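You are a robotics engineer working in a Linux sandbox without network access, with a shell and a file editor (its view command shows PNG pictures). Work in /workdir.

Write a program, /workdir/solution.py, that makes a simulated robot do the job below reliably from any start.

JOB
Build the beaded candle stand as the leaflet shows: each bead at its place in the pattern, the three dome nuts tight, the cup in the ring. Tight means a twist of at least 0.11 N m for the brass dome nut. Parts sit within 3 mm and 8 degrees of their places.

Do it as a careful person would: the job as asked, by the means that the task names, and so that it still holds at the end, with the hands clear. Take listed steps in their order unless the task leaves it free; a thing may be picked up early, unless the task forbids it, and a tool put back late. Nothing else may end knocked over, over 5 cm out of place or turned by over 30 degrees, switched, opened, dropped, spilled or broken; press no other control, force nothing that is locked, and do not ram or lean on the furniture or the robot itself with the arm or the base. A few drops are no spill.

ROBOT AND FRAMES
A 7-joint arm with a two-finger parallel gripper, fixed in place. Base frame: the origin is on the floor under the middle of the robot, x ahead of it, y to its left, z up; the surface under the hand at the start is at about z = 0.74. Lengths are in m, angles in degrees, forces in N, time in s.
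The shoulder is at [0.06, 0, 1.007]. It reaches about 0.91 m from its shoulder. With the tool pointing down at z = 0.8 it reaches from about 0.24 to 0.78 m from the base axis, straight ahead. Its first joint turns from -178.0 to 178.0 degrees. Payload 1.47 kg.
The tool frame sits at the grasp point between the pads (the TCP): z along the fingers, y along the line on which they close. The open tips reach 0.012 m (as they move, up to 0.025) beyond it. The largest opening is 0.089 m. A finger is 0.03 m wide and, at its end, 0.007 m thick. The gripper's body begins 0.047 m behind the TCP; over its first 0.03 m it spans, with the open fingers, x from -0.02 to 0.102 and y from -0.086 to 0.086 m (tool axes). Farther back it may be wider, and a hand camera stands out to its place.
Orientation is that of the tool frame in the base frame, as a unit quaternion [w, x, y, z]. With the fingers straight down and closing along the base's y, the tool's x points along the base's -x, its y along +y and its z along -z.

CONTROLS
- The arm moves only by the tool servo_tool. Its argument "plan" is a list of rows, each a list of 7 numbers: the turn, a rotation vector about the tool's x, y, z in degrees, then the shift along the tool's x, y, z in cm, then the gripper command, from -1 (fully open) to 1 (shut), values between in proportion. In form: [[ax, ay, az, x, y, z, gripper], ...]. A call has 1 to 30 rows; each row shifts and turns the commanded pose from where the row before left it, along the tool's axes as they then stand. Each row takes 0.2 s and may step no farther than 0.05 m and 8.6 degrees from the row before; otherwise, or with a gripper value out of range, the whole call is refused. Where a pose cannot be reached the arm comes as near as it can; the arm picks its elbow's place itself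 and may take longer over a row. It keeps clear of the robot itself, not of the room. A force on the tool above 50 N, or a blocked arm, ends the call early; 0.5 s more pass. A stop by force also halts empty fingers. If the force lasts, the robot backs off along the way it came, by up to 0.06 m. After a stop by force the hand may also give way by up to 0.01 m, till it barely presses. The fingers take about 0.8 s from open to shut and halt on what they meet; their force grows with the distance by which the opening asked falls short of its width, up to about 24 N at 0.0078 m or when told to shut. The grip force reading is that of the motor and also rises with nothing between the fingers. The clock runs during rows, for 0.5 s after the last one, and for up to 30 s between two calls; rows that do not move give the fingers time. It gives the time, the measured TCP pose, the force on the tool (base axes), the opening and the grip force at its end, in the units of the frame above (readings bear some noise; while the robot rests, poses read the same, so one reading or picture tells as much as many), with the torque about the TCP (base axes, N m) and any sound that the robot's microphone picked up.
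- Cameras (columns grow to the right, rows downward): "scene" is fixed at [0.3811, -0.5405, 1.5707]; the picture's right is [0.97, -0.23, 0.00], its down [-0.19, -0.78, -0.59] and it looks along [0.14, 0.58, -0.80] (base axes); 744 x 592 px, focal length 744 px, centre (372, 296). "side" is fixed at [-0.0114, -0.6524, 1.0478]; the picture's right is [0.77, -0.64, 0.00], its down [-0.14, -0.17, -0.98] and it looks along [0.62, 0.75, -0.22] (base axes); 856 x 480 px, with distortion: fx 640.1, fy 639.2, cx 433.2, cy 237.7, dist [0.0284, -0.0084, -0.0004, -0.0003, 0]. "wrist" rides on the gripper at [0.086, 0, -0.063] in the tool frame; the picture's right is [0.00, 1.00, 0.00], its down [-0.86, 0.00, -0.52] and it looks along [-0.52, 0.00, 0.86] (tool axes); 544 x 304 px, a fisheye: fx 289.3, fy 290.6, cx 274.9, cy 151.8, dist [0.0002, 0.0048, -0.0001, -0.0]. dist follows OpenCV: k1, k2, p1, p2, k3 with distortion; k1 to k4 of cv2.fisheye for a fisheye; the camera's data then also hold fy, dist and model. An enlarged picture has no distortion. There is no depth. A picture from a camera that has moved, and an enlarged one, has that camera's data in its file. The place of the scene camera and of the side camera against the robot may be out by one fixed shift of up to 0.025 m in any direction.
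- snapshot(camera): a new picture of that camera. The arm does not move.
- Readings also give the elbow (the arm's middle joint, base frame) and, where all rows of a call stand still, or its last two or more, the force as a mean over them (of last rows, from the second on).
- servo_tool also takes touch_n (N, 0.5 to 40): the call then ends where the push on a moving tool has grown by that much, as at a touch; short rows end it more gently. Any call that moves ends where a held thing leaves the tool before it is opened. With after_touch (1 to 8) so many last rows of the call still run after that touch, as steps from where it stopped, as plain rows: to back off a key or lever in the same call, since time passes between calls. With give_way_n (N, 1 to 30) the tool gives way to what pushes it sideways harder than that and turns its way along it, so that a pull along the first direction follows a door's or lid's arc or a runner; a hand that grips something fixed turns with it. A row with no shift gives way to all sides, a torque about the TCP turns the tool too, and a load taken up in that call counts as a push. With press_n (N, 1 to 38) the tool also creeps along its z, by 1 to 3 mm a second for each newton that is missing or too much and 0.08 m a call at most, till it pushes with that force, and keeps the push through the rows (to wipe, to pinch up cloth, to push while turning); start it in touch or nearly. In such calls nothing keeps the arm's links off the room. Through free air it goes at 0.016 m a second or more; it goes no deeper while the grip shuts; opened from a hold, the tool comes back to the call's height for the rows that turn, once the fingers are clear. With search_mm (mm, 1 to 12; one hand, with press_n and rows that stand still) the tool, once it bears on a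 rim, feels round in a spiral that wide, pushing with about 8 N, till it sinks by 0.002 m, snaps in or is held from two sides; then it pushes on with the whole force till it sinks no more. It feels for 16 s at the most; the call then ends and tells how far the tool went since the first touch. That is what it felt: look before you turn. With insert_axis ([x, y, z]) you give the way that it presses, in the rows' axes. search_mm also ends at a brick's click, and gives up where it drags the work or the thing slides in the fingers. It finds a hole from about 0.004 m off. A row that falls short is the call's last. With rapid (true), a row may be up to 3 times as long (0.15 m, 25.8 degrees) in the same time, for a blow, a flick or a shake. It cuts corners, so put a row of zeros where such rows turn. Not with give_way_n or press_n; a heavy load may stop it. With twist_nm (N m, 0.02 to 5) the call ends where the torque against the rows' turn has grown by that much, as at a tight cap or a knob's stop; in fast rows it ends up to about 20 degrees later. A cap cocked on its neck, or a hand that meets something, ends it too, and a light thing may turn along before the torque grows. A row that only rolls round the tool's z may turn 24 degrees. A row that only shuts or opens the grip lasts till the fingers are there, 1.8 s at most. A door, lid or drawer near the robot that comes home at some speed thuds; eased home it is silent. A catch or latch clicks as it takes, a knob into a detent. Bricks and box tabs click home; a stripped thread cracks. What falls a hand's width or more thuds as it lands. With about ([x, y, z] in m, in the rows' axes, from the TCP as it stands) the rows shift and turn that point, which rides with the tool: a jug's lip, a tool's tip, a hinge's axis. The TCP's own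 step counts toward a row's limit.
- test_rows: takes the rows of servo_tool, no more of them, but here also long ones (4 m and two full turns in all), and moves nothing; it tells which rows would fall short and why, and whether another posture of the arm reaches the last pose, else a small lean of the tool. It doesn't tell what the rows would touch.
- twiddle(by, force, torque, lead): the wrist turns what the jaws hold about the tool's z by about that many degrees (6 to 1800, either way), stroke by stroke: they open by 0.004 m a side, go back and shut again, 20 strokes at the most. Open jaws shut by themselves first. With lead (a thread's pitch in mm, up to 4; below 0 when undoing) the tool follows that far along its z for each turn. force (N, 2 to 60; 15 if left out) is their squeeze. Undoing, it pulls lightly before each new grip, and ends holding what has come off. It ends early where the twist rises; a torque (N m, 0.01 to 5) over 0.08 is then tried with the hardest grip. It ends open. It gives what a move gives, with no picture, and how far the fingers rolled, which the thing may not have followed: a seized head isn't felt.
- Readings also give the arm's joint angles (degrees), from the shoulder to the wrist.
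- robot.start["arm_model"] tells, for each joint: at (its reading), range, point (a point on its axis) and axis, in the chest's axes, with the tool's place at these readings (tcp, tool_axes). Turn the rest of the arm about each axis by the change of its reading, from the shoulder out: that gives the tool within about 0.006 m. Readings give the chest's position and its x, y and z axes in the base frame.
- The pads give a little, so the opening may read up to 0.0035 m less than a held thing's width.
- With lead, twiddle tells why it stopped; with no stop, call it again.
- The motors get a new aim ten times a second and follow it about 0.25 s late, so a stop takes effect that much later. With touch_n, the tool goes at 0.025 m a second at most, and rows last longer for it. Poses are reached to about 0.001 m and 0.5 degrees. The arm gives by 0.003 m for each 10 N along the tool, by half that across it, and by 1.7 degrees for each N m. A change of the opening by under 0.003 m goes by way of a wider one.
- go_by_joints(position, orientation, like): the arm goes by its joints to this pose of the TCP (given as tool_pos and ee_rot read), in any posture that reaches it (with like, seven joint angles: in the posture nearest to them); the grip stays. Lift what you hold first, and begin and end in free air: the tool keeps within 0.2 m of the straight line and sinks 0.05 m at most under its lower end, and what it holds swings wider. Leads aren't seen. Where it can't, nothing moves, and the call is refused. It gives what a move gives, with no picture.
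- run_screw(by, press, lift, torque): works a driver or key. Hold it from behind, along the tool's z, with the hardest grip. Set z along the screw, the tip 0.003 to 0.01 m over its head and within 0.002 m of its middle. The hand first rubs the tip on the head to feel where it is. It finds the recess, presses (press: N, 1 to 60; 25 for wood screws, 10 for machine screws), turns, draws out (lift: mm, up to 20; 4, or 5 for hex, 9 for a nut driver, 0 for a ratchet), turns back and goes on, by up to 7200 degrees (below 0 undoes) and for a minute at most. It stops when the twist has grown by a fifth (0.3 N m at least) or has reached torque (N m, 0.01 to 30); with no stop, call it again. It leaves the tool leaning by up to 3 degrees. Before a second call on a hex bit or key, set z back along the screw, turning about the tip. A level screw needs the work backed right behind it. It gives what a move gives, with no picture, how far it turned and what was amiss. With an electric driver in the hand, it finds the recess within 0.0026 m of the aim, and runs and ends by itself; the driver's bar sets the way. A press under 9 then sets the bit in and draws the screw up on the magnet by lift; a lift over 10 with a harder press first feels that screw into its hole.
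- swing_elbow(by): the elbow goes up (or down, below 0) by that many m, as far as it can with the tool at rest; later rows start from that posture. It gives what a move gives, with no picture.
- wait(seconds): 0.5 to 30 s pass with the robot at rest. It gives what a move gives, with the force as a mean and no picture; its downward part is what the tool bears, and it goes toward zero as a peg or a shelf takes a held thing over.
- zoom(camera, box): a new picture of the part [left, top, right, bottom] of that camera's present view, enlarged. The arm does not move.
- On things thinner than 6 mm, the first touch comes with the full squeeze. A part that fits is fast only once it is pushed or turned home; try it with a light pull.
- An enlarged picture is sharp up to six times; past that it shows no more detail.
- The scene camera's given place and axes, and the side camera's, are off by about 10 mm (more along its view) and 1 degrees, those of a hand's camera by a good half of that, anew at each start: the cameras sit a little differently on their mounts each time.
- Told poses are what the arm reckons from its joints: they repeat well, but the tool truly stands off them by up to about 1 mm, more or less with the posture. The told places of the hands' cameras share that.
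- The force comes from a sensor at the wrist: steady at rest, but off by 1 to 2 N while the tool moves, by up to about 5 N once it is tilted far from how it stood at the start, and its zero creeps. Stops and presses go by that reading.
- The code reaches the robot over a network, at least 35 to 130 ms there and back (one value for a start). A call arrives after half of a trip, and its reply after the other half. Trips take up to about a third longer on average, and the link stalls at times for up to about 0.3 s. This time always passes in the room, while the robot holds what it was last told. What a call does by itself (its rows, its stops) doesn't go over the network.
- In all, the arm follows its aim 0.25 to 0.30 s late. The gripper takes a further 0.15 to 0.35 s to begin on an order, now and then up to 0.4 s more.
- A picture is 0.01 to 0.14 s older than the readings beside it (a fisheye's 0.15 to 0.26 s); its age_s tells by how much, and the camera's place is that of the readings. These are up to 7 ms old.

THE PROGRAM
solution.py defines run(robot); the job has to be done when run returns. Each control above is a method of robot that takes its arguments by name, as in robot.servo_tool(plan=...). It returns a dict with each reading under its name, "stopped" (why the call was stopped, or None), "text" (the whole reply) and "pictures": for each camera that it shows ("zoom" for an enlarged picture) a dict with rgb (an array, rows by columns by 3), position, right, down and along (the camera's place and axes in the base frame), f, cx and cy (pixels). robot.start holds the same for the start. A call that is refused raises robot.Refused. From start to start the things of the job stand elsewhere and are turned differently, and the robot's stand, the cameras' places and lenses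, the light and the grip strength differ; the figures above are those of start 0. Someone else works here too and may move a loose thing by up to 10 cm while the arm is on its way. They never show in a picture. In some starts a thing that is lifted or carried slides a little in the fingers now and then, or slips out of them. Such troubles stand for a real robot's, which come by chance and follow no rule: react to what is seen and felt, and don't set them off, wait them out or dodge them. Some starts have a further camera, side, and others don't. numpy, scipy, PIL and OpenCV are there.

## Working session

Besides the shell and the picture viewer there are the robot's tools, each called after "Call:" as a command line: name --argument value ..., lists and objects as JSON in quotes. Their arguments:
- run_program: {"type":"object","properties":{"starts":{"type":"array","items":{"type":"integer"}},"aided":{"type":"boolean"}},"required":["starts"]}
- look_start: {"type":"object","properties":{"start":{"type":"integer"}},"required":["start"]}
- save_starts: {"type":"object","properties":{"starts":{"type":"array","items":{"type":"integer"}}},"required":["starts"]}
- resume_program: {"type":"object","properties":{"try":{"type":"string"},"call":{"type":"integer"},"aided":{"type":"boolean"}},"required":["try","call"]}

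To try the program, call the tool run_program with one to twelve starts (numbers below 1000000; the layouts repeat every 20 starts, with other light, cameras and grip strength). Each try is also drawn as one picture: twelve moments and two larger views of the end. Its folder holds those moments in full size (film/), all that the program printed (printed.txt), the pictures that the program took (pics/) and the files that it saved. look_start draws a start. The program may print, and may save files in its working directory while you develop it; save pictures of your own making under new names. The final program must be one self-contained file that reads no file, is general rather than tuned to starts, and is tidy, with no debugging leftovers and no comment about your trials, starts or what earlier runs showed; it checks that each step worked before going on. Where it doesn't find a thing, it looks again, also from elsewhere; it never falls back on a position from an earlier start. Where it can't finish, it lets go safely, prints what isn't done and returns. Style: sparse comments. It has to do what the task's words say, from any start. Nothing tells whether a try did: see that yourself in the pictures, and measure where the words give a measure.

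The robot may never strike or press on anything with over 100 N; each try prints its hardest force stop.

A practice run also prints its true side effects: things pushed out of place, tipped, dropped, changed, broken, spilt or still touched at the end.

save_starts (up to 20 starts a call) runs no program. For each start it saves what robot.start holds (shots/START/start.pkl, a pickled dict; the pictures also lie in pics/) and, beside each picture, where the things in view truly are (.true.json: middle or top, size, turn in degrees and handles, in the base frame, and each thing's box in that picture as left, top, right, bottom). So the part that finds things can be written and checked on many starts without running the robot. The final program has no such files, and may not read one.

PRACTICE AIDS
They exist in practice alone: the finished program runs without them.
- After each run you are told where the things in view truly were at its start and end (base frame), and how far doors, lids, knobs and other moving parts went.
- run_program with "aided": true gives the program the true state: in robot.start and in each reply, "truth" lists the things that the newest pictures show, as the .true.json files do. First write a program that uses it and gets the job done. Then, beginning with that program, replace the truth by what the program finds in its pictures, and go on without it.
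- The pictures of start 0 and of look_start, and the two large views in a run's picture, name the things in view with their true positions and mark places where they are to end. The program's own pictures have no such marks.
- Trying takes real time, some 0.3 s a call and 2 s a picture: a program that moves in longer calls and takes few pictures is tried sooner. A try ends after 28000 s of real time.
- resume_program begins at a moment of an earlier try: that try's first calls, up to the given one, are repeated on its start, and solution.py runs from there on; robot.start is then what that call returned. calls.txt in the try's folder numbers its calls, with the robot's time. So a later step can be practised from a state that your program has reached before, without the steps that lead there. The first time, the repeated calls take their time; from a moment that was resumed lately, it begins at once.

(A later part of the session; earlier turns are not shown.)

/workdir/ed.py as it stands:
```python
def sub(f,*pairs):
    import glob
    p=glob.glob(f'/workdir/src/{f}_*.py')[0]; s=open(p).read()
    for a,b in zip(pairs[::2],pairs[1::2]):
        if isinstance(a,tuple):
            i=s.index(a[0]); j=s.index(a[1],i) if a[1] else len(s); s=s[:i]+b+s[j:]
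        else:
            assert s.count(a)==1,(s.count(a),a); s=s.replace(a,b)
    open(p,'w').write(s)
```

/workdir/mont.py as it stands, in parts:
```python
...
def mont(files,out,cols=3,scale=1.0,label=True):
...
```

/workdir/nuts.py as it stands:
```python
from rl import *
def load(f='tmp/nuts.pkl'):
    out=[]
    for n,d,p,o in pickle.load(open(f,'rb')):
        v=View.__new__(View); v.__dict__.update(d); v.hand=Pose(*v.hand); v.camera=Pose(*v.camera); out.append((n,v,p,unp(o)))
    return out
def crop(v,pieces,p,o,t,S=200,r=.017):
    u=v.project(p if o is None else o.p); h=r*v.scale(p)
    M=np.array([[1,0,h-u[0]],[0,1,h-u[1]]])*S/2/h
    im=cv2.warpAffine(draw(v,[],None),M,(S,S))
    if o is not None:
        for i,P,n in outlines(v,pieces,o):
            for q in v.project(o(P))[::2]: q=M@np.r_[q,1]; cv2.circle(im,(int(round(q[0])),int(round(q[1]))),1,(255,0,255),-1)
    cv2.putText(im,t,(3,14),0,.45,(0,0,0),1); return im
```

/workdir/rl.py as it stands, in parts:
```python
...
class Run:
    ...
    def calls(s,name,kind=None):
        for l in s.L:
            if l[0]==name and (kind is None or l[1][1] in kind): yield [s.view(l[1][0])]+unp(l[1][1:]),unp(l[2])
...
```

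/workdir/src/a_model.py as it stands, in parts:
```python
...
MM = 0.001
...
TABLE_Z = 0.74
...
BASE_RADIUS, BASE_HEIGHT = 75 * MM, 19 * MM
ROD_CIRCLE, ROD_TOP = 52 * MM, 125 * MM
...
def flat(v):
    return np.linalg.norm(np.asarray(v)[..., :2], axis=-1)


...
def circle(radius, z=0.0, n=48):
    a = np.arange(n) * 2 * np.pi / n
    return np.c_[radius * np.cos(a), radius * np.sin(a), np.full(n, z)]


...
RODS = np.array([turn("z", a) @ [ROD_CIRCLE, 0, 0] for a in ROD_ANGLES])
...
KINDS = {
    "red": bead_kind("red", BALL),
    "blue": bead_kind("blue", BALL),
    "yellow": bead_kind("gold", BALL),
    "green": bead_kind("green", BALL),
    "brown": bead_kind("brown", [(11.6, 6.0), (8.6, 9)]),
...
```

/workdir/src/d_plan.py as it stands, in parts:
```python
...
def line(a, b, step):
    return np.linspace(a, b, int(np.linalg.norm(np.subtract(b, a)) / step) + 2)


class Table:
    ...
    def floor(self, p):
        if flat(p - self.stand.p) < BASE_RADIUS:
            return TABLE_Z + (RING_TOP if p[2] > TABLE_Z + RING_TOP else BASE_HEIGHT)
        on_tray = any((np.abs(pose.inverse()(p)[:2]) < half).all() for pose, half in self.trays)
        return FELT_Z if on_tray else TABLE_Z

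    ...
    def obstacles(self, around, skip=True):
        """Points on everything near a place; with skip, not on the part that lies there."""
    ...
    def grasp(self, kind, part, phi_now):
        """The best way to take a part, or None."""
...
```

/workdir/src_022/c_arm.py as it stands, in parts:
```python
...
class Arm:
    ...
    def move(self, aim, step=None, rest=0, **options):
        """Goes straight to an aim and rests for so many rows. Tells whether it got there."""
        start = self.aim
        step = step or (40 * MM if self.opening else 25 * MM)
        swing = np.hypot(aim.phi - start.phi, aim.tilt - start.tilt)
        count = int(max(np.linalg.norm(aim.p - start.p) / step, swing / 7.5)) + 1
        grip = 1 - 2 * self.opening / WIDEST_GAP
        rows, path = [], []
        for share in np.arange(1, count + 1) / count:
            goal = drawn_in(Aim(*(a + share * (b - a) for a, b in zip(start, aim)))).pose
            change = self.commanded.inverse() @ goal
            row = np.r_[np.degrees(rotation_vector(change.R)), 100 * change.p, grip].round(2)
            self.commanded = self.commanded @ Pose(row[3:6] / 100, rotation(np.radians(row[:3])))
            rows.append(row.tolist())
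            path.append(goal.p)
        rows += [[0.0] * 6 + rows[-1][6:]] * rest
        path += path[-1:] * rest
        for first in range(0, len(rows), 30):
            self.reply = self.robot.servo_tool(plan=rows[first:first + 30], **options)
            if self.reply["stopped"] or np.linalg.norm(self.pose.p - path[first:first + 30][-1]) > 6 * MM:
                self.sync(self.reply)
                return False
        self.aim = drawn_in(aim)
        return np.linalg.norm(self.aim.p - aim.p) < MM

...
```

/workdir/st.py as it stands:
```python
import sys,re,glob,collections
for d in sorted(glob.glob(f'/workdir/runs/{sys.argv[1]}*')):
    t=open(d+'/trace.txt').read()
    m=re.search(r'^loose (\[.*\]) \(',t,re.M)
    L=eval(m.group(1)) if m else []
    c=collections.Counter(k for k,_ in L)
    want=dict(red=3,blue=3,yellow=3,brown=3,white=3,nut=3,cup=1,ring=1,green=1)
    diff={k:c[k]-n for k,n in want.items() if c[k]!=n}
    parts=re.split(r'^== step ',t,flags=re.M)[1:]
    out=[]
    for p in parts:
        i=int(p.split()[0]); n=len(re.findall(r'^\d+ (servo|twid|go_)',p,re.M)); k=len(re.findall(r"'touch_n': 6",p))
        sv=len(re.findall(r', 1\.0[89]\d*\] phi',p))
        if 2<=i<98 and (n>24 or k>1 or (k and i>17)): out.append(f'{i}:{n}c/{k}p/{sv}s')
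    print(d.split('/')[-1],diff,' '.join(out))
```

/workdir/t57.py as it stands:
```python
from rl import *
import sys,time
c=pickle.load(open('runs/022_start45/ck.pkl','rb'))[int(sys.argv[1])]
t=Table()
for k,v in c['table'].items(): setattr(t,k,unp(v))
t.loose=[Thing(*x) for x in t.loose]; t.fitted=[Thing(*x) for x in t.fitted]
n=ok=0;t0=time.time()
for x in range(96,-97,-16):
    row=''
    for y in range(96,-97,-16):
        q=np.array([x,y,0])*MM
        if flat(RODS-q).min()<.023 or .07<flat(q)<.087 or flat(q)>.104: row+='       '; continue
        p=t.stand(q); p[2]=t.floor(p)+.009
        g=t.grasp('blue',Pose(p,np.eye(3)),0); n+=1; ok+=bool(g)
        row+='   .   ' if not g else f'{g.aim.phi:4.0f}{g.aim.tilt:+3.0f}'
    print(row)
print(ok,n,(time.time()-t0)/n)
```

```bash
cd /workdir; python3 st.py 032; grep "== step\|DROP\|touch_n.*stopped\|go_by" runs/032_start45/trace.txt | sed 's/ F .*gap/ gap/; s/servo_tool//' | cut -c1-100 | head -70
```

```text
032_start45 {'red': -3, 'blue': -3, 'yellow': -3, 'brown': -3, 'white': -3, 'nut': -3, 'cup': -1, 'ring': -1, 'green': -1} 5:54c/0p/8s 6:88c/1p/8s 7:87c/0p/8s 9:44c/2p/8s 12:30c/1p/0s
== step 5 blue bead on the front right rod call 116
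DROP blue 0.9 [ 0.5813 -0.0828  0.9117]
DROP blue 0.8 [ 0.6041 -0.0863  0.9127]
== step 6 yellow bead on the front left rod call 239
DROP yellow 0.95 [ 0.572  -0.0163  0.9117]
DROP yellow 0.7 [0.521  0.0489 0.9121]
322 go_by_joints 0 {'position': [0.55, 0.0, 0.99], 'orientation': [0.0, 1.0, 0.0, 0.0], 'like': [0, 
392  18 {'touch_n': 4.0} t 512.4 [0.5808, -0.024, 0.8809] phi 0.0 tilt 0.2 gap 0.0223 27.4 j3,7 -1.9
== step 7 red bead on the back rod call 397
DROP red 0.8 [ 0.6421 -0.0394  0.9124]
456  3 {'touch_n': 4.0} t 593.5 [0.658, -0.0005, 0.7837] phi 139.9 tilt 0.0 gap 0.0319 0.1 j3,7 -6.0
DROP red 0.97 [ 0.6604 -0.0642  0.9122]
515  3 {'touch_n': 4.0} t 668.2 [0.6535, 0.003, 0.7835] phi 149.7 tilt -0.0 gap 0.0319 0.2 j3,7 -24.
522  3 {'touch_n': 4.0} t 680.1 [0.6804, -0.0125, 0.7825] phi 40.1 tilt -0.1 gap 0.0319 0.1 j3,7 -39
== step 8 yellow bead on the front right rod call 555
557 go_by_joints 0 {'position': [0.55, 0.0, 0.99], 'orientation': [0.0, 1.0, 0.0, 0.0], 'like': [0, 
570  19 {'touch_n': 4.0} t 763.6 [0.5807, -0.1142, 0.884] phi -60.0 tilt 0.1 gap 0.0229 27.7 j3,7 -9
== step 9 red bead on the front left rod call 575
609  3 {'touch_n': 4.0} t 802.9 [0.6525, 0.0041, 0.7838] phi 150.0 tilt 0.1 gap 0.0316 0.2 j3,7 2.3 
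616  3 {'touch_n': 4.0} t 815.4 [0.6836, -0.0042, 0.7827] phi 69.8 tilt -0.1 gap 0.0316 0.3 j3,7 -7.
650  3 {'touch_n': 4.0} t 848.5 [0.6545, 0.0025, 0.7837] phi -30.3 tilt 0.0 gap 0.0319 0.1 j3,7 -9.7
665  18 {'touch_n': 4.0} t 870.2 [0.5891, -0.0242, 0.8893] phi -0.1 tilt 0.2 gap 0.0229 28.1 j3,7 -5
666  17 {'touch_n': 6.0} t 871.4 [0.5897, -0.0239, 0.8888] phi -0.1 tilt -0.1 gap 0.0229 27.8 j3,7 -
668  17 {'touch_n': 4.0} t 874.6 [0.5883, -0.0242, 0.8777] phi -0.1 tilt -0.0 gap 0.0229 28.2 j3,7 -
669  14 {'touch_n': 6.0} t 875.8 [0.5884, -0.0243, 0.8769] phi -0.1 tilt -0.0 gap 0.0229 27.5 j3,7 -
== step 10 blue bead on the back rod call 673
686  18 {'touch_n': 4.0} t 901.3 [0.6582, -0.0689, 0.8885] phi -0.0 tilt -0.2 gap 0.0223 27.9 j3,7 -
687  17 {'touch_n': 6.0} t 902.7 [0.6584, -0.0694, 0.8803] phi -0.0 tilt 0.1 gap 0.0223 27.7 j3,7 -3
== step 11 red bead on the front right rod call 691
729  14 {'touch_n': 4.0} t 952.1 [0.5865, -0.1238, 0.8806] phi -60.0 tilt -0.0 gap 0.0223 28.1 j3,7 
== step 12 blue bead on the front left rod call 734
761  14 {'touch_n': 4.0} t 1005.8 [0.5805, -0.0239, 0.8891] phi 0.1 tilt 0.2 gap 0.0229 27.6 j3,7 -3
762  13 {'touch_n': 6.0} t 1006.9 [0.581, -0.0238, 0.8888] phi 0.0 tilt -0.0 gap 0.0229 28.5 j3,7 -3
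764  13 {'touch_n': 4.0} t 1010.1 [0.5793, -0.0239, 0.8772] phi -0.3 tilt 0.3 gap 0.0229 28.1 j3,7 -
== step 13 yellow bead on the back rod call 768
781  14 {'touch_n': 4.0} t 1034.1 [0.6582, -0.0696, 0.8816] phi 0.0 tilt -0.0 gap 0.0229 28.1 j3,7 -
782  11 {'touch_n': 6.0} t 1035.2 [0.6584, -0.0697, 0.8816] phi 0.0 tilt -0.0 gap 0.0229 27.7 j3,7 -
== step 98 withdrawing call 786
```

```bash
cd /workdir && grep "find_part.*red, \[ 0.6[4-9][0-9]* *-*0.0[01]" runs/032_start45/trace.txt | cut -c1-160; cat > t59.py <<'EOF'
from nuts import *
r=Run('032_start45'); ims=[]
for a,o in r.calls('find_part',('red',)):
    if flat(a[2]-[.67,0,0])<.035 and a[0].camera.p[2]<1.05: ims.append(crop(a[0],KINDS['red'].pieces,a[2],o,str(a[0].n),300,.04))
mont.mont(ims,'tmp/m.png',4,1)
EOF
python3 t59.py; grep -h "^loose" runs/022_start45/trace.txt | sed 's/.*\] (//' | cut -c1-300
```

```text
   find_part (pic425, red, [ 0.6628 -0.0019  0.749 ]) -> [0.6657 0.0022 0.7363] lean 0.3 to -153 yaw -0.5 [0.75 0.91 0.  ]
   find_part (pic452, red, [ 0.6622 -0.0027  0.749 ]) -> [ 0.6602 -0.0047  0.7473] lean 0.5 to 59 yaw 2.1 [0.91 0.88 0.  ]
   find_part (pic486, red, [ 0.681  -0.0109  0.749 ]) -> [ 0.6855 -0.0068  0.7366] lean 0.3 to -155 yaw -3.5 [0.98 0.9  0.  ]
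   find_part (pic513, red, [ 0.6591 -0.0003  0.749 ]) -> [ 0.6614 -0.0015  0.7462] lean 0.4 to 149 yaw 1.3 [0.8  0.94 0.  ]
   find_part (pic520, red, [ 0.6815 -0.0113  0.749 ]) -> [ 0.6794 -0.0126  0.7471] lean 0.4 to 38 yaw -3.5 [0.95 0.89 0.  ]
   find_part (pic581, red, [ 0.681  -0.0099  0.749 ]) -> [ 0.6852 -0.0064  0.7371] lean 0.3 to -160 yaw -6.6 [0.98 0.91 0.  ]
   find_part (pic614, red, [ 0.6813 -0.0107  0.749 ]) -> [ 0.6802 -0.0133  0.747 ] lean 0.4 to 76 yaw 3.9 [0.94 0.9  0.  ]
   find_part (pic625, red, [ 0.6589 -0.0001  0.749 ]) -> [ 0.6622 -0.0002  0.7369] lean 0.3 to 151 yaw 4.8 [0.96 0.9  0.  ]
   find_part (pic625, red, [ 0.6821 -0.0112  0.749 ]) -> [ 0.6854 -0.012   0.7373] lean 0.3 to 165 yaw -3.0 [0.99 0.93 0.  ]
   find_part (pic655, red, [ 0.6812 -0.0112  0.749 ]) -> [ 0.6787 -0.0112  0.7474] lean 0.5 to 18 yaw -2.1 [0.88 0.92 0.  ]
([0.6315 0.1345 0.752 ] lean 0.0 to 0 yaw 0.0, [0.1385 0.0935]), ([ 0.631 -0.269  0.752] lean 0.0 to 0 yaw 0.0, [0.138 0.089]))
```

View /workdir/tmp/m.png

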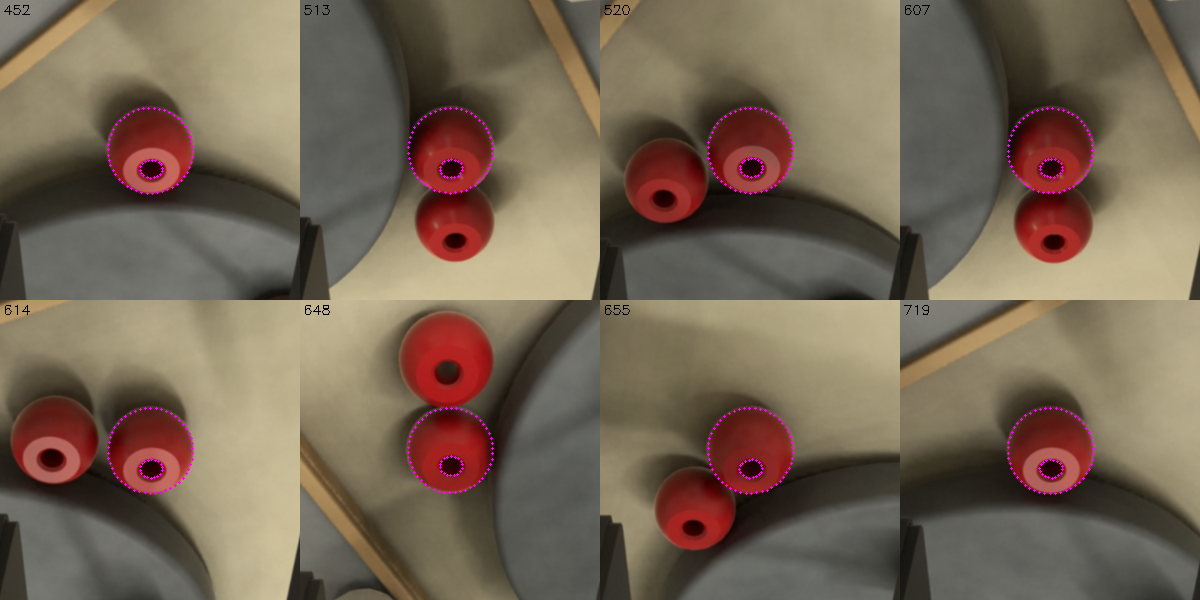

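```bash
cd /workdir && cat > e3.py <<'EOF'
from ed import sub
sub('d',('    def obstacles(','    def grasp('),'''    def obstacles(self, but=None):
        """Points on everything, but for the part that lies at the given place and its floor."""
        points = [self.stand(drum(BASE_RADIUS, 0, BASE_HEIGHT))] + self.battens
        points += [self.stand(rod + drum(3 * MM, BASE_HEIGHT, ROD_TOP)) for rod in RODS]
        for kind, p in self.fitted:
            k = KINDS[kind]
            foot = BASE_HEIGHT - p[2] if kind == "ring" else -k.half
            points.append(self.stand(p + drum(k.radius + MM, foot, k.half)))
        for pose, half in self.trays:
            for out, z in MM * np.array([(5, 0), (0, 0), (-6, -4)]):
                corners = np.c_[(half + out) * [[1, 1], [1, -1], [-1, -1], [-1, 1]], np.full(4, z)]
                points += [pose(line(corners[i - 1], corners[i], 4 * MM)) for i in range(4)]
        for kind, p in self.loose:
            k = KINDS[kind]
            if but is None or flat(p - but) > 12 * MM:
                points.append(p + drum(k.radius, -k.half, k.half))
        points = np.concatenate(points)
        return points if but is None else points[points[:, 2] > self.floor(but) + MM]

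''',
'''class Table:''','''def drum(radius, foot, top, step=6 * MM):
    """Points on the side and the top of an upright cylinder."""
    profile = np.r_[line([radius, foot], [radius, top], step)[1:], line([radius, top], [0, top], step)[1:]]
    return np.concatenate([circle(r, z, int(9 * r / step) + 1) for r, z in profile])


class Table:''',
'self.obstacles(np.array([0.5, 0.0, TABLE_Z]), skip=False)','self.obstacles()')
EOF
python3 e3.py; python3 t57.py 8
```

```text
                            -120 +0  50 +0 150 +0-160 +0 120 +0                            
                40 +0  30 +0                                    -30 +0 -40 +0              
         80 +0  40 +0                                                  -40 +0 -80 +0       
         80 +0        -70 +0 100 +0                     -100 +0  70 +0        -80 +0       
   .                  -40 +0 130 +0 140 +5       -140 +5-130 +0  40 +0                90-40
 -90-40          0 +0 -10 +0 -20 +0 -10 +0   0 +0-160 +0  20 +0  10 +0   0 +0         90-40
   .            40 +0  20 +5 -30 +0 -40 +0   0 +5  40 +0  30 +0 -20 +5 -40 +0          .   
   .                                -80 +0-110 +0  80 +0                               .   
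 -90-35                            -100 +0 -70 +0 100 +0                               .   
        -90 +0              -150+10-120 +0  80 +0 120 +0 140 +5                90 +0       
        100 +0 120 +0                50 +0 -90 +0 -50 +0              -120 +0-100 +0       
               130 +0 -30 +0                                     30 +0-130 +0              
                             -20 +0 -10 +0   0 +0  10 +0  20 +0                            
76 82 0.30586779989847324
```

```bash
cd /workdir && cat build.sh && wc -l src/*.py
```

```text
#!/bin/bash
# ./build.sh final | ./build.sh dev ['extra python']
cd /workdir
cat src/[a-e]_*.py > solution.py
if [ "$1" = dev ]; then cat src/z_dev.py >> solution.py; echo "$2" >> solution.py; fi
python3 -m py_compile solution.py && wc -l solution.py
  147 src/a_model.py
  506 src/b_vision.py
  192 src/c_arm.py
  218 src/d_plan.py
  445 src/e_job.py
  128 src/z_dev.py
 1636 total
```

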